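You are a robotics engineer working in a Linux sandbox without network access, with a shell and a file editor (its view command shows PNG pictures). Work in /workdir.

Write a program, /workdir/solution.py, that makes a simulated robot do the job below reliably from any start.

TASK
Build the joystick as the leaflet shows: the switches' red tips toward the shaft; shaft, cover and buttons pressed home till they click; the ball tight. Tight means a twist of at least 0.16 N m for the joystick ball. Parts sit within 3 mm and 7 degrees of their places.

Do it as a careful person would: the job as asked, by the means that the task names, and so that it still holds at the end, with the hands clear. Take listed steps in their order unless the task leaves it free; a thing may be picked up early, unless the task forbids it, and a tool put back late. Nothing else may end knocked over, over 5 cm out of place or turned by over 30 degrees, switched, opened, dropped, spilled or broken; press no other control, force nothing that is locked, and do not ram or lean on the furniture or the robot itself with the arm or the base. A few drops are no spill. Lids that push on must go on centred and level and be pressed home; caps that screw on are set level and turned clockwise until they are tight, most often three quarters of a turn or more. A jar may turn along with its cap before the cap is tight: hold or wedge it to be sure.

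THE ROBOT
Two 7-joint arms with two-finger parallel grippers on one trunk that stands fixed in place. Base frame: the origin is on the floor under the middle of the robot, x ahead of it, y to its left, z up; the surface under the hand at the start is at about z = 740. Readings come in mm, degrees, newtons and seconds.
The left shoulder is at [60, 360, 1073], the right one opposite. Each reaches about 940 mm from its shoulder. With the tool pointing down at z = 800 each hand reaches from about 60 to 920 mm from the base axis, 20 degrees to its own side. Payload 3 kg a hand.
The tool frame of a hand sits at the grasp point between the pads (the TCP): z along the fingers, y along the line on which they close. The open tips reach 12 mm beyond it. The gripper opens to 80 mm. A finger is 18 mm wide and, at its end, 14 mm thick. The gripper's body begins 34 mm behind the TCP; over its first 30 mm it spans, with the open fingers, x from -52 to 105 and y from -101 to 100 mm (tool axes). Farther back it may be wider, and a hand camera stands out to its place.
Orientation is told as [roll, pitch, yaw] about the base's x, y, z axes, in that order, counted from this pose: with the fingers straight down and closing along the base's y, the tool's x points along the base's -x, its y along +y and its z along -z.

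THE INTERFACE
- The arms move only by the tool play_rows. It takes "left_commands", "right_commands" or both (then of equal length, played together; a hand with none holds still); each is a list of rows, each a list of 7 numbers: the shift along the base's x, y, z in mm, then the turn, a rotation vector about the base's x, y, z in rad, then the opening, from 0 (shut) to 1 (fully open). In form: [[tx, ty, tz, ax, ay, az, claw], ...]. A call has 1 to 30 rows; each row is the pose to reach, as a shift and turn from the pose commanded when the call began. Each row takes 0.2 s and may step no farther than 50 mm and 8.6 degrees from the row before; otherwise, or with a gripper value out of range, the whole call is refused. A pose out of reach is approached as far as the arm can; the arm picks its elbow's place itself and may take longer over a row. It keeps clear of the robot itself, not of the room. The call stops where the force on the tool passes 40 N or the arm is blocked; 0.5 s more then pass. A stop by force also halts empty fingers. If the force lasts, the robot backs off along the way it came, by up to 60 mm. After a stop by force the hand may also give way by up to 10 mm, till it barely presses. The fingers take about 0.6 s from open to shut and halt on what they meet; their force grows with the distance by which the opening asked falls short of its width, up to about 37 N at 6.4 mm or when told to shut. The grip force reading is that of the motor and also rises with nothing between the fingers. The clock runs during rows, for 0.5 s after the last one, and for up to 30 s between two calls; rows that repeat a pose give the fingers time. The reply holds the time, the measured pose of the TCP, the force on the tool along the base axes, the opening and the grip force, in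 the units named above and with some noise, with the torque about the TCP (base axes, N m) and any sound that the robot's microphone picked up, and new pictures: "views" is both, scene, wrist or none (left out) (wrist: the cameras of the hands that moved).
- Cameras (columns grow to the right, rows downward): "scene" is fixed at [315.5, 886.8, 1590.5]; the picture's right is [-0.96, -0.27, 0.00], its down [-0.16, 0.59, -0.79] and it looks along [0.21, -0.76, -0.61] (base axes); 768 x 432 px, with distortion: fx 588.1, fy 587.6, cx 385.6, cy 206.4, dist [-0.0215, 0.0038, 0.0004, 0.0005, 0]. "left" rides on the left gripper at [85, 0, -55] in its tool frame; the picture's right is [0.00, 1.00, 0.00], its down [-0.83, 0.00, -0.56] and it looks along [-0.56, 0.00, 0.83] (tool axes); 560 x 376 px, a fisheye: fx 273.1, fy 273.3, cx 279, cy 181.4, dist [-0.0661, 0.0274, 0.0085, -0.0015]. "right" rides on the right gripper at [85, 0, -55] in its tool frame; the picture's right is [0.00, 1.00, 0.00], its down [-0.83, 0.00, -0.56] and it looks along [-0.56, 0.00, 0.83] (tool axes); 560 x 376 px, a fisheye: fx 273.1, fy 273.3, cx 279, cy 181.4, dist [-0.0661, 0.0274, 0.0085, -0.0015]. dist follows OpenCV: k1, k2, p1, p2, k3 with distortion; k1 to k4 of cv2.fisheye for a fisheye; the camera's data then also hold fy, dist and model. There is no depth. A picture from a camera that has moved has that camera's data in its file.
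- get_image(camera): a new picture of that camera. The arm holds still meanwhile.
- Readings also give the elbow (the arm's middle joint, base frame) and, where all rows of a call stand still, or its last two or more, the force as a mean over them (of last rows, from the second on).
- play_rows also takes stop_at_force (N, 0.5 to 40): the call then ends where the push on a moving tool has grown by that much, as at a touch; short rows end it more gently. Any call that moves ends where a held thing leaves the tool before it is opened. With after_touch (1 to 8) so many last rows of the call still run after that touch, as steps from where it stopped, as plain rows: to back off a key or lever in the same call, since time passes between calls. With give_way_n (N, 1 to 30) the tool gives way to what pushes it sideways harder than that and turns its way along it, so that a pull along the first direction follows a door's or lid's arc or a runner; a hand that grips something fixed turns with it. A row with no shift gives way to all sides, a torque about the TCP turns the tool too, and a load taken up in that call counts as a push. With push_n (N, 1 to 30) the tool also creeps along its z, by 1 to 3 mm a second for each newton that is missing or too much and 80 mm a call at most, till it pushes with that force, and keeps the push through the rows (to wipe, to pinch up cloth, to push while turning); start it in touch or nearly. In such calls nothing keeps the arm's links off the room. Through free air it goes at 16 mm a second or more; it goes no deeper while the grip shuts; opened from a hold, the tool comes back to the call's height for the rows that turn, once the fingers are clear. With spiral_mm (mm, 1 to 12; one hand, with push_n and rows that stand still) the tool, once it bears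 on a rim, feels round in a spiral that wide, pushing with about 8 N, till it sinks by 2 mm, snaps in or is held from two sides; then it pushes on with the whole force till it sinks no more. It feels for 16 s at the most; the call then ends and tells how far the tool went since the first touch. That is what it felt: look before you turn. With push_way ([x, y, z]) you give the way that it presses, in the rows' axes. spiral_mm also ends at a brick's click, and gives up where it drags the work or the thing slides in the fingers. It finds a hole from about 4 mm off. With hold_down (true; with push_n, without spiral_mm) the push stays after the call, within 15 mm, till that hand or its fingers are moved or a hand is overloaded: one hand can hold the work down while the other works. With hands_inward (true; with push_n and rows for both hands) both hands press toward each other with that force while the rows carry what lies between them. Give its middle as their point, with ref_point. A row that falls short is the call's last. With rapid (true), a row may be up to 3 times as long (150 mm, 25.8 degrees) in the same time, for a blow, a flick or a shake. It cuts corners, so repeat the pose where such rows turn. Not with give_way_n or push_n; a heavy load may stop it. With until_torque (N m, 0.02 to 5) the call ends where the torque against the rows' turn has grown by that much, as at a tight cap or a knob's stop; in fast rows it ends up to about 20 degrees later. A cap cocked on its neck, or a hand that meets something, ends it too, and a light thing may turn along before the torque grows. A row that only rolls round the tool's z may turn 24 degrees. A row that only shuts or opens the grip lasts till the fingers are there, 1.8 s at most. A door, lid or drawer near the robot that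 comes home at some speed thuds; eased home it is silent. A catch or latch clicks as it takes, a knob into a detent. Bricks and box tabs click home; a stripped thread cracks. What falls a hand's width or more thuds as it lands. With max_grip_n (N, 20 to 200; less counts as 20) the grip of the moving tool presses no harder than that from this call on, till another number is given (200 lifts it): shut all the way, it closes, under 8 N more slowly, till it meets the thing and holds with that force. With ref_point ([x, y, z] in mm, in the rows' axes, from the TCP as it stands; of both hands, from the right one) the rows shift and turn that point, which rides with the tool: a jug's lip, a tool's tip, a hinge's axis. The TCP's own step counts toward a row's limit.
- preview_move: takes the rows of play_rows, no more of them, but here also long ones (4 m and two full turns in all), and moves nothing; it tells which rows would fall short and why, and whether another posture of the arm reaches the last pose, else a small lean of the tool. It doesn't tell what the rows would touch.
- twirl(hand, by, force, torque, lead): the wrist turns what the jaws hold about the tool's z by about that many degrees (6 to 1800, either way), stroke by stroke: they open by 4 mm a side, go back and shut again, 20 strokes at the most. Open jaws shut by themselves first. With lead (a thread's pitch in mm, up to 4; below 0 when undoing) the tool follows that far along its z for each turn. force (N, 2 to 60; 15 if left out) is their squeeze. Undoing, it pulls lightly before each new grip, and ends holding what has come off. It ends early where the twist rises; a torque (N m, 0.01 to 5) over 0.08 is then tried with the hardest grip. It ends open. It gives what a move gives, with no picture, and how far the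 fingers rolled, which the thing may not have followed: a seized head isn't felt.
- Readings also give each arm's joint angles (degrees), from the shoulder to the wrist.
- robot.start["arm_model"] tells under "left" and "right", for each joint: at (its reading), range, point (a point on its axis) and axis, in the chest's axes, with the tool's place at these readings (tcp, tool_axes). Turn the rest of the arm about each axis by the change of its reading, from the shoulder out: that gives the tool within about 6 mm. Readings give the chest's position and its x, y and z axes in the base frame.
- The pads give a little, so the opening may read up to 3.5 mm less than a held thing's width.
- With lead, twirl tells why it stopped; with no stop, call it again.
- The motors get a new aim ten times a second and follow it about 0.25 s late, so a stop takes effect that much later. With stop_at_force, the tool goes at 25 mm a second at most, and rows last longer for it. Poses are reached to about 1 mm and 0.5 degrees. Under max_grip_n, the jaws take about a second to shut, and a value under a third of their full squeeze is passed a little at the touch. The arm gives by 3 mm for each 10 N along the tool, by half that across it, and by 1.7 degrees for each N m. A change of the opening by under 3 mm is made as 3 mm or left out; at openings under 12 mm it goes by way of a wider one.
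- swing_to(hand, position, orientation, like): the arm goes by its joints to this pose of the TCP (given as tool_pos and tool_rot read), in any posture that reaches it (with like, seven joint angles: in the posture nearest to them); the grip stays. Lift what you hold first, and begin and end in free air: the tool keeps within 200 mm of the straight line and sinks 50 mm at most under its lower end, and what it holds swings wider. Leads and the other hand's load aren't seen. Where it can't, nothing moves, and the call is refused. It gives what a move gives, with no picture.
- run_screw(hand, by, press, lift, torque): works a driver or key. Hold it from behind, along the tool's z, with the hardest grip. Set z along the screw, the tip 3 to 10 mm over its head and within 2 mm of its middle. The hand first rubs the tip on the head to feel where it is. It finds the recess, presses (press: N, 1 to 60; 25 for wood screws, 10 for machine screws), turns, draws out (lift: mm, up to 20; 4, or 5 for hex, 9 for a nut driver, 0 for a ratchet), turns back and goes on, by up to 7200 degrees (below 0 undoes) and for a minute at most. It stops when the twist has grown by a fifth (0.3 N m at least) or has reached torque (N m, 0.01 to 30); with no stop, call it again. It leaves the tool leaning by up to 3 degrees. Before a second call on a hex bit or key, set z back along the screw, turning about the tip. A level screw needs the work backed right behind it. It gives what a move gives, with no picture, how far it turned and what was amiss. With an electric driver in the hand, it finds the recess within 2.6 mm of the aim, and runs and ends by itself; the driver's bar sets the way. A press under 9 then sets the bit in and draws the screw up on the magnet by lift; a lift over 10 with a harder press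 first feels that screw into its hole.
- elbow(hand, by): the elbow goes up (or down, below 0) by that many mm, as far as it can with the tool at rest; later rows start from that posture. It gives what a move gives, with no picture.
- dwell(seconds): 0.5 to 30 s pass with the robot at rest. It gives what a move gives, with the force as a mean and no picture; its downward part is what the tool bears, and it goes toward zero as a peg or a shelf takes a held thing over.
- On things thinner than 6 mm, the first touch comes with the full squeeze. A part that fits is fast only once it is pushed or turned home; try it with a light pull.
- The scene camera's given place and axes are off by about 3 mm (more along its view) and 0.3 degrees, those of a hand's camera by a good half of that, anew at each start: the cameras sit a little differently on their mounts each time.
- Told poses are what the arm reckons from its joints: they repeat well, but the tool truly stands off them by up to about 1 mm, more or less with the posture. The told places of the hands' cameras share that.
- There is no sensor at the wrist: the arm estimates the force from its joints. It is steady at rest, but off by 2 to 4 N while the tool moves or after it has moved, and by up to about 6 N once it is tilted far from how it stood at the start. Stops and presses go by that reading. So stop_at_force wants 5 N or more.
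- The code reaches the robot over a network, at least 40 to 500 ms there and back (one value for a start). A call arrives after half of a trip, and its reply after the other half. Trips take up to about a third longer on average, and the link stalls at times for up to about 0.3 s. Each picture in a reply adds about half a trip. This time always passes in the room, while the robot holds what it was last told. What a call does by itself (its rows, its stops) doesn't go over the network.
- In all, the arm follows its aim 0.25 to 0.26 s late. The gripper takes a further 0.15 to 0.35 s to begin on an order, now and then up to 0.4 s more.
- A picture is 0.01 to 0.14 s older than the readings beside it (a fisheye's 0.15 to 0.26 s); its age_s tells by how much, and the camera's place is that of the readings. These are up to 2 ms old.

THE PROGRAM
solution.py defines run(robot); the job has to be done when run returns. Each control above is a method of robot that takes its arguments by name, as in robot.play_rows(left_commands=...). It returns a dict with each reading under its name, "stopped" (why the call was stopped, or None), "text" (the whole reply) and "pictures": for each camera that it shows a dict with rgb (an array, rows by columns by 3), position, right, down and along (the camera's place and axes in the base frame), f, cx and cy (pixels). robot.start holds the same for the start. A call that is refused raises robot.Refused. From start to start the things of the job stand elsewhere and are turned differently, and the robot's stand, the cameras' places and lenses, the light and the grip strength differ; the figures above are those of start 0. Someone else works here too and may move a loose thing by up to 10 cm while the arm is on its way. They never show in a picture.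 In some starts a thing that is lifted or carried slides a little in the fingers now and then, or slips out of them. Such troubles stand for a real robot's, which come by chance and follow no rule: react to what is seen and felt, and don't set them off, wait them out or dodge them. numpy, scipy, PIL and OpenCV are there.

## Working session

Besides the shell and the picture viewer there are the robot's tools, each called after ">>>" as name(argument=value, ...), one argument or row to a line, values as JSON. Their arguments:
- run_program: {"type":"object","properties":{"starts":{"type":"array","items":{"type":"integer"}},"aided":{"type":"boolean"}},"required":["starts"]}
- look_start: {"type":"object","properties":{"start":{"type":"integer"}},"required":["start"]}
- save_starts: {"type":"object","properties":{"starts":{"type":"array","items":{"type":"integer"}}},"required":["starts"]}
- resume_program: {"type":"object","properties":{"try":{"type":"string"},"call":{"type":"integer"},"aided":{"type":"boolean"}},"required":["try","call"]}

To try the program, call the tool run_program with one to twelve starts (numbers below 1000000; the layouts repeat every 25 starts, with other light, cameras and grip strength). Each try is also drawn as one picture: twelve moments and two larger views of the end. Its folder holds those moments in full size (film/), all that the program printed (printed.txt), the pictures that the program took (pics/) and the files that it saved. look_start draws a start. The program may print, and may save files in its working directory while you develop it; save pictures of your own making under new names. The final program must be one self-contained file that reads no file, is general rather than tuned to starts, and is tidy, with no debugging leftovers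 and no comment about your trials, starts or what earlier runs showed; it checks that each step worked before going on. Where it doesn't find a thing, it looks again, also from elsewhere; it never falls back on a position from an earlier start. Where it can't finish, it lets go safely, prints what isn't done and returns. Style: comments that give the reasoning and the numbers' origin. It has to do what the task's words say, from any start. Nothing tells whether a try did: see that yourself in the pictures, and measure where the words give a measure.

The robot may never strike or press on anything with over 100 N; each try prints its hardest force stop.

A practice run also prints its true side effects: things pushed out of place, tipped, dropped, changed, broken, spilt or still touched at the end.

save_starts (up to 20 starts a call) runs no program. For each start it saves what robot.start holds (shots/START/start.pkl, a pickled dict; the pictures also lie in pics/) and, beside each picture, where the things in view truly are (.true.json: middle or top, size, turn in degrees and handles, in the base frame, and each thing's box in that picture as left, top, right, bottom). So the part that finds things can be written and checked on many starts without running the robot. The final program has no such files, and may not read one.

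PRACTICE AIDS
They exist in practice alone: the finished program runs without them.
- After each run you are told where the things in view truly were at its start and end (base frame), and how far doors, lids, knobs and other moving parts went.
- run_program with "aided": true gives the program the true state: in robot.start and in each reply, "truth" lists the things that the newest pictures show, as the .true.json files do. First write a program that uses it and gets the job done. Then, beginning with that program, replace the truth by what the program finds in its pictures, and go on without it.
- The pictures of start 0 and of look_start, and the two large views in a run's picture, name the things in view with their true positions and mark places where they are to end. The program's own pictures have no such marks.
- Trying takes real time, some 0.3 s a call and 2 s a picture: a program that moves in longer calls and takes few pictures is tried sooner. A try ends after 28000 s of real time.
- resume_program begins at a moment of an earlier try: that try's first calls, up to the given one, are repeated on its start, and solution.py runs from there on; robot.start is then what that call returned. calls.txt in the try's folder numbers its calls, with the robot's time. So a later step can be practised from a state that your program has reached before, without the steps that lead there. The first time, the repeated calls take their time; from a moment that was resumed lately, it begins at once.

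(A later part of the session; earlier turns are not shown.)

```bash
cd /workdir; sed -n 720,1200p solution.py
```

```text
# How a kind of part is found after a fall: its colours, its model with the edges that don't show
# while it stands, and the turns about its x and y with which it comes to rest on a level face.
Stray = namedtuple('Stray', 'colours model rests')
STRAYS = {
    SWITCH: Stray(('grey', 'black', 'red'),
                  all_round(SWITCH,
                            [frame(14, 7.9, 0, ANY, True, face=-1), corners(14, 7.9, 0, 10.3),
                             frame(4, 1.7, 3, RED, y=9.6, face=-1, trim=0.8)],
                            marks=[('sooty', dots(5, -1)), ('red', dots(0.4, 2.3, y=9.8))]),
                  ((0, 0), (180, 0), (90, 0), (-90, 0), (0, 90), (0, -90))),
    SHAFT: Stray(('grey', 'cream'),
                 all_round(SHAFT, [rim(14, 0, ANY, True, face=-1), rim(3, 58)],
                           flanks=[(4.5, 5, 17, ANY)]),
                 ((0, 0), (0, 90), (0, 102), (0, 110), (0, 118))),
    BUSH: Stray(('red',), BUSH, ((0, 0), (0, 90))),
    # The cover is too wide to fall over, but it may lie with one side on something.
    COVER: Stray(('brown',), COVER, tuple(product((0, -18, 18), repeat=2))),
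    BUTTON: Stray(('yellow',),
                  all_round(BUTTON, [rim(14.6, 18.5, YELLOW, True, face=-1),
                                     rim(11.4, 27, YELLOW)]),
                  ((0, 0), (0, 81), (0, 180))),
    WASHER: Stray(('black',), WASHER, ((0, 0),)),
    SLEEVE: Stray(('blue',), SLEEVE, ((0, 0), (0, 90))),
    BALL: Stray(('blue',), BALL, ((0, 0),)),
}
RINGS = (BUSH, WASHER, SLEEVE)  # the same either way up
# The black rim of the base.
BASE_RIM = [solid for s in (-1, 1) for solid in (box(76, 4, 0, 16, SOCKET_OFFSET, s * 49.5),
                                                 box(4, 53, 0, 16, SOCKET_OFFSET + s * 72.5))]


def stray_places(views, bench, kind, middle, span, cell):
    """Places in space at which the views agree on a patch of the part's colours that no known
    thing accounts for. The clearest come first, and those on the mat and near `middle`."""
    radius = kind.spot[1]
    grid = np.stack(np.meshgrid(*[np.arange(c - span, c + span, cell) for c in middle[:2]],
                                bench.table + np.arange(2, 90, cell), indexing='ij'), -1)
    # The part may lie on the base or on the fitted cover, so their flat tops are not blanked.
    known = [thing.pose @ solid.skin(8) for thing in bench.things
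             for solid in thing.kind.solids[thing.seated and thing.kind in (BASE, COVER):]]
    if bench.anchor is bench.base:
        known += [bench.base.pose @ solid.skin(8) for solid in BASE_RIM]
    votes = voters = 0
    for view in views:
        mask = np.uint8(view.has_colour(view.rgb, *STRAYS[kind].colours))
        for points in known + [view.tool @ solid.skin(8) for solid in view.hand[:6]]:
            hull = cv2.convexHull(np.int32(view.pixels(points).round()))
            cv2.polylines(cv2.fillConvexPoly(mask, hull, 0), [hull], True, 0, 3)
        px_per_mm = view.focal[0] / np.linalg.norm(view.pose.p - (*middle[:2], bench.table))
        rows, columns = np.indices(mask.shape)
        lens = np.float32(np.hypot(columns - view.centre[0], rows - view.centre[1]) < LENS_CIRCLE)
        # What is thinner than 4 mm is print, or a line on the mat.
        mask = cv2.morphologyEx(mask, cv2.MORPH_OPEN, disc(round(2 * px_per_mm)))
        share = cv2.GaussianBlur(mask * lens, (0, 0), 0.7 * radius * px_per_mm)
        uv = np.float32(view.pixels(grid).reshape(len(grid), -1, 2))
        votes = votes + cv2.remap(share, uv, None, cv2.INTER_LINEAR)
        voters = voters + cv2.remap(lens, uv, None, cv2.INTER_LINEAR)
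    # A part rests on something. What seems to hover is the floor, seen past the table's edge.
    ceiling = (Obstacles(bench).heights[-1][bench.cells(grid)]
               + 1.4 * np.linalg.norm(kind.skin - kind.middle, axis=1).max())
    merit = (votes / (voters + 0.5)).reshape(grid.shape[:3]) * (grid[..., 2] < ceiling)
    size = int(2 * radius / cell) | 1
    peaks = merit == ndimage.maximum_filter(merit, (size, size, 2 * grid.shape[2]))
    # The pictures on the leaflet, the one tall piece of clutter, have the parts' colours too.
    peaks &= (merit > 0.1) & (bench.clutter[bench.cells(grid)] < 40) & (grid[..., 1] > bench.wall)
    places = grid[peaks]
    distance = np.linalg.norm(places[:, :2] - middle[:2], axis=1)
    off_mat = ndimage.distance_transform_edt(~bench.mat)[bench.cells(places)]
    return places[np.argsort(distance / 200 + off_mat / 40 - merit[peaks])]


def best_shift(views, kind, pose, shifts):
    """How well the part's edges show at the best of these shifts, and that pose."""
    merit, pivot = 0, pose @ kind.spot[0]
    for view in views:
        _, uv, normal, tones = view.outline(kind, pose)
        uv = uv + (view.pixels(pivot + shifts) - view.pixels(pivot))[:, None]
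        inside, outside = (sample(view.rgb, uv + side * 3 * normal) for side in (-1, 1))
        contrast = edge_strength(inside - outside, tones) / (inside[..., 1] + outside[..., 1] + 60)
        merit = merit + np.clip(contrast * 8, -0.5, 1).mean(1)
    return merit.max(), pose + shifts[merit.argmax()]


def best_lean(views, model, merit, pose, spot, sizes):
    """A fallen part may lean on something. A climb over small turns and shifts finds out."""
    shifts = 1.5 * lattice(*[(-1, 0, 1)] * 3)
    for size in sizes:
        options = [best_shift(views, model, pose.turned(axis, size, pose @ spot), shifts)
                   for axis in (X, Y, Z, -X, -Y, -Z)]
        merit, pose = max([(merit, pose), *options], key=lambda option: option[0])
    return pose


def ways_round(views, switch, others):
    """A switch's outline is nearly the same whichever way round it is; its colours decide."""
    pose = switch.pose
    for seen in [switch] + [fit(views, switch.kind, pose.turned(axis, 180, pose @ (0, 0, 5.15)),
                                (2, 2, 2), (5, 5, 5), (2, 1.5), others) for axis in pose.R.T]:
        yield Thing(seen.kind, seen.pose, seen.score * colour_match(views, seen, others))


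def recognise(views, kind, place, others):
    """The part as it lies about this place, whichever way up, from close views."""
    _, model, rests = STRAYS[kind]
    spot = np.array(kind.spot[0]) if kind in (SHAFT, COVER) else kind.middle
    # The cover's shaded sides have nearly the colour of its collar, so its place is rougher.
    shifts = (lattice(range(-12, 13, 3), range(-12, 13, 3), range(-6, 7, 3)) if kind is COVER
              else lattice(range(-6, 7, 2), range(-6, 7, 2), range(-9, 4, 3)))
    step = {SHAFT: 4, COVER: 8}.get(kind, 15)  # a turn that moves the part's far end by some 3 mm
    turns = [turn(Z, yaw) @ turn(X, x) @ turn(Y, y) for x, y in rests
             for yaw in np.arange(0, 360 if kind.symmetry or y % 180 else 1, step)]
    tried = sorted((best_shift(views, model, Pose(R, place - R @ spot), shifts) for R in turns),
                   key=lambda option: -option[0])
    twist, found = (0, 0, 0) if kind is BALL else (15, 15, 15 * bool(kind.symmetry)), []
    for merit, pose in tried[:12]:
        if kind is not BALL:
            pose = best_lean(views, model, merit, pose, spot, (0.8 * step, 0.8 * step, 0.4 * step))
        thing = fit(views, model, pose, (6, 6, 6), twist, (6, 4, 3, 2, 1.5), others, pose.R)
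        found += ways_round(views, thing, others) if kind is SWITCH else [thing]
    return replace(best_first(found)[0], kind=kind)


def ball_axis(views, middle, otherwise=Z):
    """The ball's axis, from its dark hole toward its middle, if the hole shows."""
    n = np.arange(4000)  # directions 3 degrees apart, on a golden spiral
    z, a = 1 - (2 * n + 1) / len(n), n * np.pi * (3 - np.sqrt(5))
    out = np.c_[np.sqrt(1 - z ** 2) * np.cos(a), np.sqrt(1 - z ** 2) * np.sin(a), z]
    u = unit(np.cross(out, (0.6, 0.8, 0.01)))
    a = np.radians(np.arange(0, 360, 30))[:, None]
    circle = u[:, None] * np.cos(a) + np.cross(out, u)[:, None] * np.sin(a)
    mouth = middle + BALL.sphere[1] * out
    darkness = np.zeros(len(n))  # of the middle of each place, against a ring round it
    for view in views:
        inner, outer = (view.colours(mouth[:, None] + r * circle) for r in (2, 5.5))
        contrast = (np.percentile(np.log(outer[..., 2] + 8), 25, axis=1)
                    - np.log(inner[..., 2] + 8).mean(1))
        seen = ((np.sum(out * unit(view.pose.p - mouth), 1) > 0.3) & view.shows(mouth)
                & (view.has_colour(outer, 'blue').mean(1) > 0.7))
        darkness = np.maximum(darkness, contrast * seen)
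    if darkness.max() < 0.3:
        return otherwise
    near = (out @ out[darkness.argmax()] > 0.95) & (darkness > 0.5 * darkness.max())
    return -unit(darkness[near] @ out[near])


def ball_middle(pose):
    return pose @ (Z * BALL.sphere[1])


def ball_pose(middle, axis):
    R = turn(unit(np.cross(Z, axis) + 1e-9), np.degrees(np.arccos(axis[2])))
    return Pose(R, middle - axis * BALL.sphere[1])

# -------------------------------------------------------------------------------- the arms

DOWN = np.diag([-1.0, 1.0, -1.0])  # the tool's axes at roll = pitch = yaw = 0
CAMERA = np.array([85.0, 0.0, -55.0])  # its place in the tool frame
WIDE = 80.0  # the gripper's full opening
ROW_TURN = 8.0  # a row may turn by 8.6 degrees


class Trouble(Exception):
    """A step did not go as planned. It may leave in doubt how a part lies that is within
    `radius` of where `suspect` was."""

    def __init__(self, message, suspect=None, radius=15):
        super().__init__(message)
        self.suspect, self.radius = suspect, radius


class Stuck(Exception):
    """A step can't be finished, and trying it again would not help."""


def facing(yaw, lean=0):
    """A tool orientation. At yaw 0 the camera is on the robot's side of the fingers; a lean
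    turns the fingers toward the camera's side."""
    return turn(Z, yaw) @ turn(Y, lean) @ DOWN


def swing_and_yaw(R):
    """Splits a tool orientation into a yaw and the swing (a rotation vector) that follows it."""
    axis = np.cross(-Z, R[:, 2])
    swing = unit(axis) * np.arctan2(np.linalg.norm(axis), -R[2, 2])
    return swing, bearing((Rotation.from_rotvec(-swing).as_matrix() @ R @ DOWN)[:, 0])


# The right elbow swings out by up to 130 mm as the hand turns, and drifts, and there is a wall on
# that side. So before each part the arm takes up a posture with its elbow tucked in. These joint
# angles come from the arm model.
REST, TUCKED = Pose(facing(45), (600, -250, 950)), (40, 10.5, -29, 125.5, 8, 45, -39)


class Arm:
    """One arm. Rows count from the pose last commanded, so that pose is kept as `aim`."""

    def __init__(self, robot, side):
        self.robot, self.side = robot, side
        self.sign = 1 if side == 'left' else -1
        self.shoulder = np.array([60.0, 360.0 * self.sign, 1073.0])
        self.mid_roll = -45 if side == 'left' else 37  # 45 by the arm model; 8 less when tucked in
        self.mount = Pose()  # how the camera sits off its told place
        self.held = None  # the part in the fingers, with its pose in the tool frame
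        self.clicks = 0  # how many have been heard so far
        self.stopped = None  # why a call was last stopped
        # Where it waits for the other arm. The right one keeps its elbow off the wall there.
        self.parking = Pose(facing(0), (340, 400, 1055)) if side == 'left' else REST + (0, -120, 30)
        self.note(robot.start)
        self.aim, self.opening = self.tool, WIDE

    @property
    def load(self):
        """The part in the fingers, as it is in the room."""
        return Thing(self.held.kind, self.tool @ self.held.pose)

    def note(self, reply):
        """Takes in a reply of the robot's, and notices if the fingers have lost their part."""
        self.reply = reply
        angles = reply[self.side + '_tool_rot']
        self.tool = Pose(Rotation.from_euler('xyz', angles, degrees=True).as_matrix() @ DOWN,
                         reply[self.side + '_tool_pos'])
        self.width = reply[self.side + '_width']
        self.clicks += any(word in line for line in reply['text'].splitlines()
                           if line.startswith('heard') for word in ('snap', 'click'))
        if self.held and (self.width < 4 or 'left the tool' in reply['text']):
            lost, self.held, self.aim = self.load, None, self.tool
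            raise Trouble(f'the {lost.kind.name} slipped out of the fingers', lost, np.inf)

    def wrist_roll(self, pose):
        """About how far the last joint is from the middle of its range of 2 x 164 degrees."""
        return wrap(swing_and_yaw(pose.R)[1] - bearing(pose.p - self.shoulder) - self.mid_roll)

    def spare_reach(self, pose):
        """How much farther the arm could stretch. By the arm model the wrist's joints cross
        207 mm behind the TCP and 88 mm to the side, and 719 mm from the shoulder at most."""
        wrist = (pose @ (0, 0, -207) - self.shoulder) @ pose.R
        return 719 - np.hypot(np.hypot(wrist[0], wrist[1]) - 88, wrist[2])

    def reaches(self, pose):
        return self.spare_reach(pose) > 4 and abs(self.wrist_roll(pose)) < 157

    def within_reach(self, pose):
        """The pose, drawn toward the shoulder as far as is needed."""
        while self.spare_reach(pose) < 8:
            pose = pose + 5 * unit((self.shoulder - pose.p) * (1, 1, 0))
        return pose

    def path(self, start, end, step):
        """Poses in a straight line, turning the way round that the wrist allows."""
        (swing0, yaw0), (swing1, _) = swing_and_yaw(start.R), swing_and_yaw(end.R)
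        roll = (self.wrist_roll(end) - self.wrist_roll(start)
                + bearing(end.p - self.shoulder) - bearing(start.p - self.shoulder))
        spin = np.hypot(roll, np.degrees(np.linalg.norm(swing1 - swing0)))
        n = int(max(1, np.ceil(np.linalg.norm(end.p - start.p) / step), np.ceil(spin / ROW_TURN)))
        # Half steps at both ends keep the hand from jerking what it carries.
        shares = np.r_[0.5, np.arange(1, n), n - 0.5, n] / n if n > 1 else [1.0]
        return [Pose(Rotation.from_rotvec(swing0 + t * (swing1 - swing0)).as_matrix()
                     @ facing(yaw0 + t * roll), start.p + t * (end.p - start.p)) for t in shares]

    def rows(self, poses):
        rows = [np.r_[self.aim.step_to(pose), self.opening / WIDE].tolist() for pose in poses]
        return {self.side + '_commands': rows}

    def confirms(self, *poses):
        """Whether the robot's own preview finds the way through these poses in reach."""
        way = [pose for a, b in zip((self.aim, *poses), poses) for pose in self.path(a, b, 45)]
        way = way[::-(len(way) // 30 + 1)][::-1]
        return 'fall short' not in self.robot.preview_move(**self.rows(way))['text']

    def play(self, poses, **options):
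        """Runs through the poses. Returns False if the call was stopped on the way."""
        for first in range(0, len(poses), 30):
            rows = self.rows(poses[first:first + 30])
            try:
                self.note(self.robot.play_rows(**rows, views='none', **options))
            except self.robot.Refused as refusal:
                raise Trouble(f'a move was refused: {refusal}') from refusal
            self.aim = poses[first:first + 30][-1]
            if self.reply['stopped']:
                self.aim, self.stopped = self.tool, self.reply['stopped']
                if 'leant on' in self.reply['text']:
                    self.note(self.robot.elbow(hand=self.side, by=100))
                return False
        return True

    def move(self, pose):
        """A straight move through free air."""
        if abs(pose.p - self.aim.p).max() < 0.2 and abs(pose.R - self.aim.R).max() < 0.002:
            return
        for _ in range(2):
            if not self.play(self.path(self.aim, pose, 20 if self.held else 45)):
                raise Trouble(f'the {self.side} arm was stopped: {self.stopped}')
            if np.linalg.norm(self.tool.p - pose.p) > 2:
                self.settle()  # stretched far out, the arm is slower
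            if np.linalg.norm(self.tool.p - pose.p) < 2.5:
                # After a stop the commanded pose is known only roughly. In free air the hand
                # scatters about it by half a millimetre, so a running mean finds it again.
                self.aim = self.aim.stepped(0.2 * self.aim.step_to(self.tool), self.aim.p)
                return
            self.aim = self.tool
        raise Trouble(f'the {self.side} arm falls short of {pose.p.round()}')

    def lower(self, goal, force=8, step=3):
        """Goes down to the goal, or till it meets this force. Returns whether it did meet it."""
        start = self.aim
        if self.play(self.path(start, goal, step), stop_at_force=force):
            return False
        share = (start.p[2] - self.tool.p[2]) / (start.p[2] - goal.p[2])
        self.aim = Pose(goal.R, start.p + share * (goal.p - start.p))
        return True

    def press(self, force):
        """Presses down with this force, and eases off. The arm gives by about 0.5 mm a newton."""
        if not self.lower(self.aim + Z * -(8 + 0.5 * force), force, step=1):
            self.play([self.aim.at_height(self.tool.p[2])])

    def push(self, poses, force, **options):
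        """Runs through the poses while the hand finds the height at which it pushes down so."""
        self.play(poses, push_n=force, push_way=[0, 0, -1], **options)
        self.aim = self.aim.at_height(self.tool.p[2])

    def swing(self, pose, joints):
        """Takes up the posture nearest to these joint angles. Returns whether there was a way."""
        angles = Rotation.from_matrix(pose.R @ DOWN).as_euler('xyz', degrees=True)
        for _ in range(2):
            try:
                self.note(self.robot.swing_to(hand=self.side, position=pose.p.tolist(),
                                              orientation=angles.tolist(), like=list(joints)))
            except self.robot.Refused:
                self.note(self.robot.elbow(hand=self.side, by=100))
                continue
            self.aim = self.tool if self.reply['stopped'] else pose
            return not self.reply['stopped']
        return False

    def set_opening(self, opening):
        if opening != self.opening:
            self.opening = opening
            self.play([self.aim] * 3)

    def settle(self):
        """After a quick move the hand creeps for a moment, and a picture is 0.25 s old."""
        self.note(self.robot.dwell(seconds=0.7))

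    def look(self):
        self.settle()
        picture = self.robot.get_image(camera=self.side)['pictures'][self.side]
        return View(picture, self.mount, self.tool, self.width, self.held)


# ---------------------------------------------------------------------------- the workplace

MARGINS = (2, 4, 7, 11)  # free room round the hand, from barely enough to ample
POCKETS = np.vstack([box(37.7, 16.6, 0, 1).skin(3), box(16.6, 37.7, 0, 1).skin(3)])  # on the base


def disc(radius):
    return np.uint8(np.hypot(*np.ogrid[-radius:radius + 1, -radius:radius + 1]) <= radius + 0.3)


@lru_cache
def hand_skin(opening, pitch):
    """Points on the hand; the fingers' are finer than the rest."""
    return np.vstack([solid.skin(pitch if n < 6 else max(pitch, 6))
                      for n, solid in enumerate(hand_solids(opening))])


class Bench:
    """The parts that were found, and a map, 1 mm a cell, of how high everything else stands."""
    SIZE = (780, 1120)

    def __init__(self, base):
        self.base = base
        self.things = [base]
        self.table = base.pose.p[2]
        self.corner = base.middle[:2] - (330, 560)
        self.clutter = np.zeros(self.SIZE, np.float32)
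        self.mat = np.zeros(self.SIZE, bool)
        self.wall = -np.inf  # the y of the wall on the right
        self.failed = []  # poses of the hand in which it did not get hold of a part

    def loose(self, kind):
        return [thing for thing in self.things if thing.kind is kind and not thing.seated]

    @property
    def built(self):
        return [thing for thing in self.things if thing.seated]

    @property
    def anchor(self):
        """What shows where the joystick is: the base, or the cover once that is on."""
        return next((thing for thing in self.built if thing.kind is COVER), self.base)

    def near(self, thing, radius):
        """The other things within this radius, the nearest first."""
        def distance(other):
            return apart(other.middle, thing.middle)
        return sorted((t for t in self.things if t is not thing and distance(t) < radius),
                      key=distance)

    def on_block(self, thing):
        return (thing.kind in (SHAFT, WASHER) and thing.pose.tilt < 1
                and abs(thing.pose.p[2] - self.table - BLOCK_Z) < 0.5)

    def stands(self, thing):
        """Whether a part is upright, on the table or on the block."""
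        return thing.pose.tilt < 1 and any(abs(thing.pose.p[2] - z) < 0.5
                                           for z in rest_heights(thing.kind, self.table))

    def missing(self, kind):
        return kind.count - sum(thing.kind is kind for thing in self.things)

    def failures(self, tool):
        """How often the hand has tried about this pose in vain."""
        return sum(np.linalg.norm(step[:3]) < 10 and np.linalg.norm(step[3:]) < 0.6
                   for step in map(tool.step_to, self.failed))

    def cells(self, points):
        cells = np.clip(points[..., :2] - self.corner, 0, np.array(self.SIZE) - 1).astype(int)
        return cells[..., 0], cells[..., 1]

    def move_base(self, pose):
        """What has been built so far goes along with the base."""
        change = pose @ self.base.pose.inverse
        for thing in self.built:
            moved = change @ thing.pose
            thing.pose = upright(*moved.p, moved.yaw)

    def map_clutter(self, views):
        """Whatever has neither the mat's colour nor the table's, and is no known part, is in the
        way. Pictures don't tell how high it is, so the map assumes the worst that is likely."""
        xs, ys = (c + np.arange(0, n, TopView.CELL) for c, n in zip(self.corner, self.SIZE))
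        seen = bare = mat = 0
        for view in views:
            top = TopView(view, self.table, xs, ys, self.things)
            clear = top.seen & (top.rgb.max(-1) < 250)  # glare takes the colour away
            seen = seen + clear
            bare = bare + (clear & view.has_colour(top.rgb, 'mat', 'wood'))
            mat = mat + (clear & view.has_colour(top.rgb, 'mat'))
        mat = ndimage.binary_opening(ndimage.binary_closing(2 * mat > seen, disc(8)), disc(12))
        clutter = ndimage.binary_opening(bare < 0.5 * seen, disc(3))
        # The leaflet is a wide thing behind the base. Some of its pictures have the table's
        # colour, so fewer views suffice to show it. It leans back by 35 degrees: it rises by
        # 1.45 mm for each mm behind its foot.
        paper = ndimage.binary_opening(bare < 0.7 * seen, disc(2))
        paper[xs < self.base.middle[0] + 60] = False
        labels, _ = ndimage.label(ndimage.binary_dilation(paper, disc(3)))
        widths = [TopView.CELL * (y.stop - y.start) for _, y in ndimage.find_objects(labels)]
        paper &= np.isin(labels, [n + 1 for n, width in enumerate(widths) if width > 200])
        behind = np.cumsum(np.maximum.accumulate(paper, 0), 0) * TopView.CELL
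        # Other things lie flat. What hides the table all along the mat's right side is a wall.
        heights = np.maximum(np.minimum(1.45 * behind, 290), 24 * clutter)
        walled = (clutter[mat.any(1)].mean(0) > 0.85) & (ys < self.base.middle[1])
        self.wall = max(ys[walled], default=-np.inf) + TopView.CELL
        # The mat is a rectangle, whatever hides parts of it.
        mat = np.outer(mat.sum(1) > 0.2 * mat.sum(1).max(), mat.sum(0) > 0.2 * mat.sum(0).max())
        cell = np.ones((int(TopView.CELL),) * 2, bool)
        self.clutter, self.mat = np.kron(heights, cell).astype(np.float32), np.kron(mat, cell)


class Obstacles:
    """The heights that a hand has to stay above, for each of the margins."""

    def __init__(self, bench, without=()):
        self.bench = bench
        heights = bench.clutter.copy()
        for thing in bench.things:
            if thing not in without:
                points = thing.pose @ thing.kind.skin
                np.maximum.at(heights, bench.cells(points), points[:, 2] - bench.table)
        np.maximum.at(heights, bench.cells(bench.base.pose @ POCKETS), BRACKET_Z)
        self.heights = []
        for margin in MARGINS:
            grown = cv2.dilate(heights, disc(margin))
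            self.heights.append(bench.table + np.where(grown > 0, grown + 1 + margin / 3, 1))

    def rise(self, points, level=-1):
        """By how much the points would have to rise to keep that margin."""
        return np.max(self.heights[level][self.bench.cells(points)] - points[..., 2])
```

```bash
cd /workdir; sed -n 1200,1680p solution.py
```

```text
        return np.max(self.heights[level][self.bench.cells(points)] - points[..., 2])

    def room(self, points):
        """How many of the margins the points keep."""
        gap = points[:, 1].min() - self.bench.wall
        return next((n for n, margin in enumerate(MARGINS)
                     if gap < margin or self.rise(points, n) > 0), len(MARGINS))

    def hand_room(self, tool, *openings):
        return self.room(tool @ np.vstack([hand_skin(opening, 3) for opening in openings]))


# -------------------------------------------------------------------------------- planning

EVERY_15, EVERY_30 = tuple(range(0, 360, 15)), tuple(range(0, 360, 30))
FLAT_GAP = 3.5  # a washer that lies flat is approached to within this, and the rest is felt
LEANS = (0, 10, -10, 20, -20, 30, 40)  # leaning the hand adds up to 130 mm to its reach


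@dataclass
class Grip:
    """How a kind of part is taken. The finger tips end 12 mm below the TCP."""
    height: float  # of the TCP over the part's origin
    width: float  # what the opening reads then: 1 to 2 mm less than the part's size
    opening: float  # on the way down
    turns: tuple = EVERY_15  # of the hand against the part
    floor: float = 2  # the tips stay this far above the part's origin
    lean: float = 0  # the most with which the part can still be seated
    shifts: tuple = (0,)  # of the fingers off the part's middle, along the tool's x


GRIPS = {
    # By its ends, and above the walls of the pockets, which are 3.6 mm high.
    SWITCH: Grip(17.5, 26.9, 42, (90, 270)),
    SHAFT: Grip(32, 8.4, 26, lean=20),
    BUSH: Grip(18.5, 18.0, 36),
    # By its collar, which has twelve flats.
    COVER: Grip(51, 38.6, 58, EVERY_30, floor=COVER_Z + 1.5, lean=10),
    # By its flange, so that the tips stay above the cover.
    BUTTON: Grip(32.5, 27.4, 44),
    # By its rim, where that stands out over the ridge of the block.
    WASHER: Grip(10.5, 35.2, 46, floor=-6, lean=30),
    SLEEVE: Grip(17, 14.0, 30),
    BALL: Grip(18.5, 33.3, 50),
}
# A part that lies close to something else is first moved with a grip that needs less room: off
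# its middle and opened less, and a switch also by its sides or by opposite corners.
SPARE_GRIPS = {
    SWITCH: [Grip(15, 18.0, 34, (0, 180)), Grip(15, 29.3, 46, (60, 120, 240, 300)),
             Grip(17.5, 26.9, 34, (90, 270), shifts=(0, 5, -5, 10, -10)),
             Grip(17.5, 18.0, 26, (0, 180), shifts=(0, 6, -6)),
             Grip(17.5, 14.8, 23, (0, 180), shifts=(15, -15))],
    **{kind: [replace(GRIPS[kind], opening=GRIPS[kind].width + 9, shifts=(0, 5, -5))]
       for kind in (BUSH, BUTTON, SLEEVE, BALL)},
}


@dataclass(eq=False)
class Seat:
    """A part's place in the finished joystick, in the base's frame."""
    name: str
    kind: Kind
    pose: Pose
    entry: float  # from this far above its place the part is guided by a pocket, hole or the shaft
    # The part is in if the hand comes down to within this of its place. A ledge stops it higher.
    inside: float
    ledge: float = None  # that ledge's height, if a part that has slid could be taken to be on it
    turns: tuple = EVERY_15  # with which it fits
    short: float = 0  # it is let go this far above its place, and slides home
    clicks: bool = False


SHAFT_TOP = SOCKET_Z + 58
COVER_SEAT = 8.5
COLLAR_TOP = COVER_SEAT + COLLAR_Z
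# In the order of the leaflet. Each switch is turned so that its red tip points at the shaft.
SEATS = [
    *[Seat(f'switch {n + 1}', SWITCH, upright(yaw=90 * n) @ upright(POCKET_R, 0, BOARD_Z, 90),
           BRACKET_Z - BOARD_Z, 1.3, ledge=4, turns=(0,)) for n in range(4)],
    Seat('shaft', SHAFT, upright(z=SOCKET_Z), 6.5, 3.7, ledge=6.5, turns=(0, 90, 180, 270),
         short=1.5, clicks=True),
    # The gripper's body would meet the shaft's top before the bush is down.
    Seat('bush', BUSH, upright(z=25.3), SHAFT_TOP - 25.3, 20, short=5),
    Seat('cover', COVER, upright(z=COVER_SEAT), SHAFT_TOP - COVER_SEAT - COVER_Z + 4, 3.8,
         ledge=6.5, turns=(0,), short=1.5, clicks=True),
    *[Seat(f'button {n + 1}', BUTTON, upright(*hole, COVER_SEAT + COVER_Z - 18.5), 18.5, 12,
           short=5, clicks=True) for n, hole in enumerate(HOLES)],
    # The finger tips reach below the washer and meet the collar first.
    Seat('washer', WASHER, upright(z=COLLAR_TOP), SHAFT_TOP - COLLAR_TOP, 9, short=6),
    Seat('sleeve', SLEEVE, upright(z=COLLAR_TOP + 3), SHAFT_TOP - COLLAR_TOP - 3, 7.5, short=1),
    # The ball is set on the end of the thread, and goes 6 mm farther down as it is screwed on.
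    Seat('ball', BALL, upright(z=SHAFT_TOP - 1.3), 1.3, np.inf),
]


@dataclass
class Grasp:
    arm: Arm
    thing: Thing
    grip: Grip
    hand: Pose  # the tool's pose in the part's frame
    lean: float
    merit: float
    turn: float = None  # with which the part then goes into its seat

    @property
    def tool(self):
        return self.thing.pose @ self.hand

    def confirmed(self):
        return self.arm.confirms(self.tool + Z * 60, self.tool)


def comfort(arm, tool):
    """Highest where the arm is neither stretched out nor near the end of its wrist's roll."""
    return min(arm.spare_reach(tool), 40) / 40 - max(abs(arm.wrist_roll(tool)) - 110, 0) / 50


def grasps(obstacles, arm, thing, grip):
    """The ways in which this arm can take the part where it lies, the best first."""
    found = []
    flat = thing.kind is WASHER and not obstacles.bench.on_block(thing)
    for lean in (0,) if flat else LEANS:
        tips = 12 * np.cos(np.radians(lean)) + 9.5 * abs(np.sin(np.radians(lean)))
        height = max(grip.height, tips + (FLAT_GAP if flat else grip.floor))
        for yaw, shift in product(grip.turns, grip.shifts):
            hand = Pose(facing(yaw, lean), turn(Z, yaw) @ (shift, 0, height))
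            tool = thing.pose @ hand
            # The map leaves the part out, but the camera must not come down on it or the table.
            if arm.reaches(tool) and (hand @ (114, 0, -42))[2] > max(grip.floor, 0) + 10:
                room = obstacles.hand_room(tool, grip.opening, grip.width)
                if room:
                    merit = (2 * np.sqrt(room) + comfort(arm, tool) - (abs(lean) + abs(shift)) / 10
                             - 3 * obstacles.bench.failures(tool))
                    found.append(Grasp(arm, thing, grip, hand, abs(lean), merit))
    return sorted(found, key=lambda grasp: -grasp.merit)


def release_opening(grip):
    return grip.width + 9


def best_turn(bench, obstacles, arm, seat, held, start):
    """The turn with which the part is best put into its seat, or None if there is no room."""
    grip, options = GRIPS[seat.kind], []
    for angle in seat.turns:
        tool = bench.base.pose @ seat.pose @ upright(z=seat.short + 3, yaw=angle) @ held.inverse
        if arm.reaches(tool):
            room = obstacles.hand_room(tool, release_opening(grip), grip.width)
            effort = abs(arm.wrist_roll(tool) - arm.wrist_roll(start)) / 300
            if room:
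                options.append((2 * np.sqrt(room) + comfort(arm, tool) - effort, angle))
    return max(options)[1] if options else None


def direct_grasp(bench, arm, thing, seat):
    """The best grasp with which the part can be taken and seated in one go, or None."""
    grip = GRIPS[thing.kind]
    # The shaft passes between the fingers, with more room than a map of heights can show.
    obstacles = Obstacles(bench, [thing, *(t for t in bench.built if t.kind is SHAFT)])
    for grasp in grasps(Obstacles(bench, [thing]), arm, thing, grip):
        if grasp.lean <= grip.lean:
            grasp.turn = best_turn(bench, obstacles, arm, seat, grasp.hand.inverse, grasp.tool)
            if grasp.turn is not None and grasp.confirmed():
                return grasp
    return None


def set_down_height(kind, held, R):
    """For a held part with this orientation: how far its origin is above the table when it or
    the hand comes down there, and how far it then has to fall."""
    part = (kind.skin @ R.T)[:, 2].min()
    hand = ((Pose(R) @ held.inverse) @ hand_skin(40, 8))[:, 2].min() - 1.5
    return -min(part, hand), max(part - hand, 0)


def free_place(bench, arm, thing, held, grip, taker, R=np.eye(3), pinch=None):
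    """A pose on the mat at which this arm can put the part down, upright or with the orientation
    R, and from which `taker` can take it by its usual grip, or else by `pinch` if that is given.
    Places near where it lies come first."""
    obstacles, kind, options = Obstacles(bench, [thing]), thing.kind, []
    blocked = (obstacles.heights[0] > bench.table + 2) | ~bench.mat
    free = cv2.distanceTransform(np.uint8(~blocked), cv2.DIST_L2, 3)
    rest = Pose(R, Z * set_down_height(kind, held, R)[0])
    hand, outline = rest @ held.inverse, rest @ kind.skin[::len(kind.skin) // 150 + 1]
    final = GRIPS[kind]
    retakes = [pinch] if pinch else [Pose(facing(yaw), rest.p + Z * max(final.height, 14))
                                     for yaw in final.turns]
    for cell in np.argwhere(free[::15, ::15] > 25) * 15:
        for yaw in EVERY_30:
            place = upright(*(bench.corner + cell), bench.table, yaw)
            tool = place @ hand
            # Leaning far toward or away from the shoulder would bring the wrist down on the table.
            outward = unit((tool.p - arm.shoulder)[:2])
            low_wrist = hand.tilt < 125 and abs(tool.R[:2, 2] @ outward) > 0.4
            if arm.reaches(tool) and taker.spare_reach(place @ retakes[0]) > 20 and not low_wrist:
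                gap = free[bench.cells(place @ outline)].min()
                if gap > 8:
                    options.append((min(gap, 45) / 10 + comfort(arm, tool)
                                    - apart(place.p, thing.pose.p) / 150, place))
    for _, place in sorted(options, key=lambda option: -option[0])[:600]:
        if (obstacles.hand_room(place @ hand, release_opening(grip)) > 2
                and any(taker.reaches(tool) and obstacles.hand_room(tool, final.opening) > 2
                        for tool in (place @ retake for retake in retakes))
                and arm.confirms(place @ hand) and (not pinch or taker.confirms(place @ pinch))):
            return place @ rest
    return None


# How a fallen part is pinched: at which heights along its axis, and the tilt from which it comes
# back upright by itself (two thirds of the angle at which its middle is over its foot's edge).
PINCHES = {SWITCH: ([5.15], 38), SHAFT: ([42, 44, 40, 38, 30, 20], 3), BUSH: ([6.75], 38),
           BUTTON: ([21.2], 27), WASHER: ([1.5], 50), SLEEVE: ([6.15], 35), BALL: ([15.5], 3)}
BACK_LEAN = -25  # the camera then just clears the table


def pinch_grasps(obstacles, arm, thing):
    """Grasps of a fallen part in which the fingers close along a level line."""
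    kind, R = thing.kind, thing.pose.R
    if kind is SWITCH:
        lines = [(bearing(axis), width) for axis, width in zip(R.T, (26.9, 18, 9.3))
                 if abs(axis[2]) < 0.45]
    else:
        turns = EVERY_30[:6] if thing.pose.tilt > 172 else [bearing(R[:, 2]) + 90]
        lines = [(angle, GRIPS[kind].width) for angle in turns]
    for (angle, width), side, lean, height, shift in product(
            lines, (-90, 90), (BACK_LEAN, -20, -10, 0, 15, 30, 45), PINCHES[kind][0], (0, 5, -5)):
        grip, point = Grip(height, width, width + 11), thing.pose @ (0, 0, height)
        tool = Pose(facing(angle + side, lean), point + turn(Z, angle + side) @ (shift, 0, 3))
        skin = np.vstack([hand_skin(grip.opening, 3), hand_skin(width, 3)])
        tool += Z * max(0, obstacles.rise(tool @ skin, 0) + 0.3)
        across, _, along = tool.inverse @ point
        inside = (tool.inverse @ thing.pose) @ kind.skin
        # The pads have to reach past the middle of a round part; a flat face can be held higher.
        if (along < (13 if kind is SWITCH else 10.5) and abs(across) < 8 and arm.reaches(tool)
                and not any(solid.holds(inside).any() for solid in hand_solids(grip.opening))
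                and (room := obstacles.hand_room(tool, grip.opening))):
            merit = np.sqrt(room) - np.hypot(across, along) / 5 - 3 * obstacles.bench.failures(tool)
            yield Grasp(arm, thing, grip, thing.pose.inverse @ tool, abs(lean), merit)


def righting_plans(bench, arm, thing):
    """Ways to set a fallen part down nearer to upright, by leaning the hand over between taking
    it and letting go: the grasp, the part's new orientation, and the grasp that has to follow.
    Where no way gains enough, the part is only moved to where there is room for that."""
    kind, plans = thing.kind, []

    def tilt(R):
        angle = Pose(R).tilt
        return min(angle, 180 - angle) if kind in RINGS else angle

    for grasp in pinch_grasps(Obstacles(bench, [thing]), arm, thing):
        held = grasp.hand.inverse
        turned = [facing(0, lean) @ held.R for lean in range(-50, 82, 2)]
        drop = 0.1 if kind is SHAFT else 5  # the most that the part may fall when it is let go
        options = [R for R in turned if set_down_height(kind, held, R)[1] < drop]
        if not options:
            continue
        # A switch does not topple over its tip.
        R = min(options, key=lambda R: tilt(R) - 40 * (kind is SWITCH and tilt(R) > 90) * R[2, 1])
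        if tilt(R) < PINCHES[kind][1]:
            plans.append((20 - tilt(R) / 10 + grasp.merit, grasp, R, None))
            continue
        gain = tilt(thing.pose.R) - tilt(R)
        if gain < 64 or kind is SHAFT:  # a switch topples at 57 degrees
            gain, R = 0, min(options, key=lambda R: np.linalg.norm(R[2] - thing.pose.R[2]))
        onward = tilt(turn(Y, 5) @ R) < tilt(turn(Y, -5) @ R)
        point = R @ (0, 0, PINCHES[kind][0][0])
        pinch = Pose(facing(0 if onward else 180, BACK_LEAN), (*point[:2], 17))
        on_end = abs(R[2, 0]) if gain and kind is SWITCH else 0  # it is less steady so
        plans.append((gain / 5 - 8 * on_end + grasp.merit, grasp, R, pinch))
    return [plan[1:] for plan in sorted(plans, key=lambda plan: -plan[0])]


def drag_plan(bench, arm, thing):
    """For a part that can't be grasped where it lies: the pose in which the shut finger tips
    touch its top, and the shift that brings it to more room and nearer to the arm. Or None."""
    obstacles, skin = Obstacles(bench, [thing]), thing.pose @ thing.kind.skin
    low = skin[:, 2].min()
    free = cv2.distanceTransform(np.uint8(obstacles.heights[0] < low + 5), cv2.DIST_L2, 3)
    shifts = []
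    for angle in EVERY_15:
        way = np.linspace(0, 45, 10)[:, None] * (turn(Z, angle) @ X)
        gaps = [free[bench.cells(skin + shift)] for shift in way]
        if all(np.sum(gap == 0) <= np.sum(gaps[0] == 0) for gap in gaps) and gaps[-1].min() > 0:
            end = thing.middle + way[-1]
            reach, on_mat = arm.spare_reach(Pose(facing(0), end)), bench.mat[bench.cells(end)]
            shifts.append((min(gaps[-1].min(), 25) + min(reach, 0) + 20 * on_mat, angle))
    if not shifts:
        return None
    shift = 45 * (turn(Z, max(shifts)[1]) @ X)
    # The cover is dragged by its flat top, beside the collar and clear of the holes.
    points = (thing.pose @ [(x, y, COVER_Z) for x, y in product((-40, 38, 90), (-40, 0, 40))]
              if thing.kind is COVER else skin[skin[:, 2] > thing.top - 1])
    for point in sorted(points, key=lambda point: apart(point, thing.middle)):
        for lean, yaw in product((0, 20, 35, 48), range(0, 360, 15)):
            R = facing(bearing(point - arm.shoulder) + yaw, lean)
            tool = Pose(R, point - R @ (-9.5 * np.sign(lean), 0, 12))
            inside = (tool + Z * 2).inverse @ skin
            if (arm.reaches(tool) and arm.reaches(tool + shift)
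                    and all(obstacles.hand_room(tool + share * shift, 0) for share in (0, 0.5, 1))
                    and not any(solid.holds(inside).any() for solid in hand_solids(0))
                    and arm.confirms(tool + Z * 15, tool, tool + shift)):
                return tool, shift
    return None


def carried_points(arm):
    points = hand_skin(round(arm.width), 8)
    return np.vstack([points, arm.held.pose @ arm.held.kind.skin[::3]]) if arm.held else points


def vantage(bench, arm, tool):
    """The pose, brought into reach, drawn off the wall and raised well clear of everything."""
    obstacles, points = Obstacles(bench), carried_points(arm)
    for _ in range(4):  # each of the three may undo another
        tool = arm.within_reach(tool)
        tool += Y * max(0, bench.wall + 15 - (tool @ points)[:, 1].min())
        tool += Z * max(0, obstacles.rise(tool @ points) + 8)
    return tool


def route(bench, arm, goal):
    """Way points to the goal: up, across and down, no higher than need be. Where turning on the
    way would swing the hand over something tall, it turns before, after, or over the base."""
    obstacles, start, points, options = Obstacles(bench), arm.aim, carried_points(arm), []
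    # Someone may have moved a small part into the way, so longer trips stay above them all.
    small = [t.top for t in bench.things if not t.seated and t.top < bench.table + 40]
    floor = max(small, default=bench.table) + 5 if apart(start.p, goal.p) > 60 else bench.table

    def least_height(pose):
        swept = pose @ points
        return pose.p[2] + max(obstacles.rise(swept) + 8, floor - swept[:, 2].min())

    for via in (None, start.p, goal.p, bench.base.middle):
        turning = [] if via is None else [Pose(start.R, via), Pose(goal.R, via)]
        stops = [stop.at_height(goal.p[2]) for stop in (start, *turning, goal)]
        if all(arm.reaches(stop) for stop in stops[1:-1]):
            way = [pose for a, b in zip(stops, stops[1:]) for pose in arm.path(a, b, 15)]
            z = max(map(least_height, way))
            graze = max(0, bench.wall + 10 - min((pose @ points)[:, 1].min() for pose in way))
            options.append((max(z, goal.p[2]) + 40 * (via is not None) + 50 * graze, z, stops))
    _, z, stops = min(options, key=lambda option: option[0])
    cruise = max(z, goal.p[2])
    levels = [(stops[0], max(z, start.p[2]))]
    if arm.held:
        # A part that slips out should not fall far: the hand stays low as long as it can.
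        way, low = arm.path(stops[0], stops[1], 15), max(least_height(stops[0]), start.p[2])
        free = next((n for n, pose in enumerate(way) if least_height(pose) > low + 2), len(way))
        if free > 3 and cruise > low + 15:
            levels = [(stops[0], low), (way[free - 1], low), (way[free - 1], cruise)]
    levels += [(stop, cruise) for stop in stops[1:]]
    first, *rest = [stop.at_height(height) for stop, height in levels]
    rest = [pose if arm.spare_reach(pose) > 0 else arm.within_reach(pose) for pose in rest]
    return [first, *rest, goal]


# --------------------------------------------------------------------------------- the job

TABLE_GUESS = 740  # from the data sheet; the true height is felt with the finger tips
TIGHT = 0.16  # N m, as the task asks
BALL_TORQUE = 0.3  # where screwing stops: on the move, the wrist's reading is off by 0.1 or so

# Camera places over the base's middle, and the hand's lean there.
SURVEY = ([((-120, y, 310), 20) for y in (240, 90, -80, -230)]
          + [((-20, y, 280), 2) for y in (-150, 0, 150)])

# The right hand shows the underside of a part to the left camera, which looks at it level.
SHOW, SHOWING = Pose(facing(-90, 70), (520, -60, 1050)), (21, 0, -3, 135, 87, 64, 49)
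VIEWPOINTS = [Pose(facing(-90, -56), (520, 30, 1060)), Pose(facing(-60, -56), (470, 25, 1060))]


class Job:
    def __init__(self, robot):
        self.robot = robot
        self.left, self.right = Arm(robot, 'left'), Arm(robot, 'right')
        self.bench = None
        self.overview = []  # the pictures of the last survey
        self.vain = []  # the places at which a part was looked for and not found
        self.ball_fell = False
        self.rng = np.random.default_rng(0)  # a second look is taken from a little elsewhere
        self.done = []

    # ---- getting about

    def travel(self, arm, goal):
        other = self.left if arm is self.right else self.right
        if apart(other.aim.p, other.parking.p) > 20:
            for pose in route(self.bench, other, other.parking):
                other.move(pose)
        for pose in route(self.bench, arm, goal):
            arm.move(pose)

    def tuck_elbow(self):
        self.travel(self.right, REST)
        self.right.swing(REST, TUCKED)

    def look_from(self, camera, lean):
        """A picture from high above the table."""
        arm, R = self.right, facing(0, lean)
        arm.move(arm.within_reach(Pose(R, camera - R @ CAMERA)))
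        return arm.look()

    def look_round(self, point, height=65):
        """Pictures of a place from four sides."""
        arm, views = self.right, []
        self.tuck_elbow()
        arm.set_opening(WIDE)
        for yaw in (170, 80, -10, -100):
            R = facing(bearing(point - arm.shoulder) + yaw)
            self.travel(arm, vantage(self.bench, arm, Pose(R, point + Z * height)))
            views.append(arm.look())
        return views

    def look_down(self, arm, tool, height):
        """A picture of the place that `tool` is over, from `height` above that pose. The hand
        steps aside so that the camera looks down steeply: then a fault in height matters little."""
        toward_camera = unit(tool.R[:, 0] * (1, 1, 0))
        aside = toward_camera * np.clip(40 - (tool.R @ CAMERA) @ toward_camera, -45, 0)
        self.travel(arm, vantage(self.bench, arm, tool + aside + Z * height))
        return arm.look()

    # ---- finding

    def find_base(self):
        for camera in ((480, -180, 1120), (520, 50, 1120), (620, -250, 1100), (420, -330, 1120)):
            found = notice(self.look_from(np.array(camera), 12), [BASE], TABLE_GUESS)
            if found:
                return max(found, key=lambda thing: thing.score)
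        raise Trouble('the base is not to be seen')

    def set_up(self):
        """Finds the base, the camera's true place on the hand, the parts and the table's height."""
        arm = self.right
        self.left.move(self.left.parking)
        arm.move(REST)
        arm.swing(REST, TUCKED)
        arm.set_opening(WIDE)
        base = self.find_base()
        views, heading = [], bearing(base.pose.p - arm.shoulder)
        for yaw in (-100, -10, 80, 170):
            R = facing(heading + yaw)
            pose = arm.within_reach(Pose(R, base.pose.p + Z * 115 + R @ (-45, 0, 0)))
            if not views:
                arm.move(pose + Z * 60)
            arm.move(pose)
            views.append(arm.look())
        arm.mount, pose = calibrate(views, base.pose)
        self.bench = bench = Bench(Thing(BASE, pose, seated=True))
        for attempt in range(3):
            self.survey(elsewhere=attempt > 0)
            if not any(map(bench.missing, LOOSE_KINDS)):
                break
        rise = self.feel_board() - BOARD_Z - bench.table
        bench.table += rise
        for thing in bench.things:
            thing.pose += Z * rise
        arm.mount, bench.base.pose = calibrate(views, bench.base.pose)
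        self.travel(arm, arm.aim + Z * 90)
        arm.set_opening(WIDE)
        self.track_base([arm.look()])

    def feel_board(self):
        """The height of the base's board, by touching its bare end."""
        arm, obstacles = self.right, Obstacles(self.bench)
        spot = self.bench.base.pose @ (62, 0, BOARD_Z + 12)
        tools = [Pose(facing(yaw), spot) for yaw in EVERY_15]
        tool = max((tool for tool in tools if arm.reaches(tool)),
                   key=lambda tool: obstacles.hand_room(tool + Z * 6, 0) + comfort(arm, tool))
        arm.set_opening(0)
        self.travel(arm, tool + Z * 25)
        if not arm.lower(tool + Z * -20, force=6, step=1.6):
            raise Trouble('the base is not where it was seen')
        return arm.tool.p[2] - 12

    def survey(self, elsewhere):
        """Looks over the whole table, and finds the joystick and all loose parts anew."""
        bench, arm, anchor = self.bench, self.right, self.bench.anchor
        arm.move(arm.aim.at_height(max(arm.aim.p[2], bench.table + 200)))
        arm.set_opening(WIDE)
        middle = (*bench.base.middle[:2], bench.table) + self.rng.uniform(-25, 25, 3) * elsewhere
```

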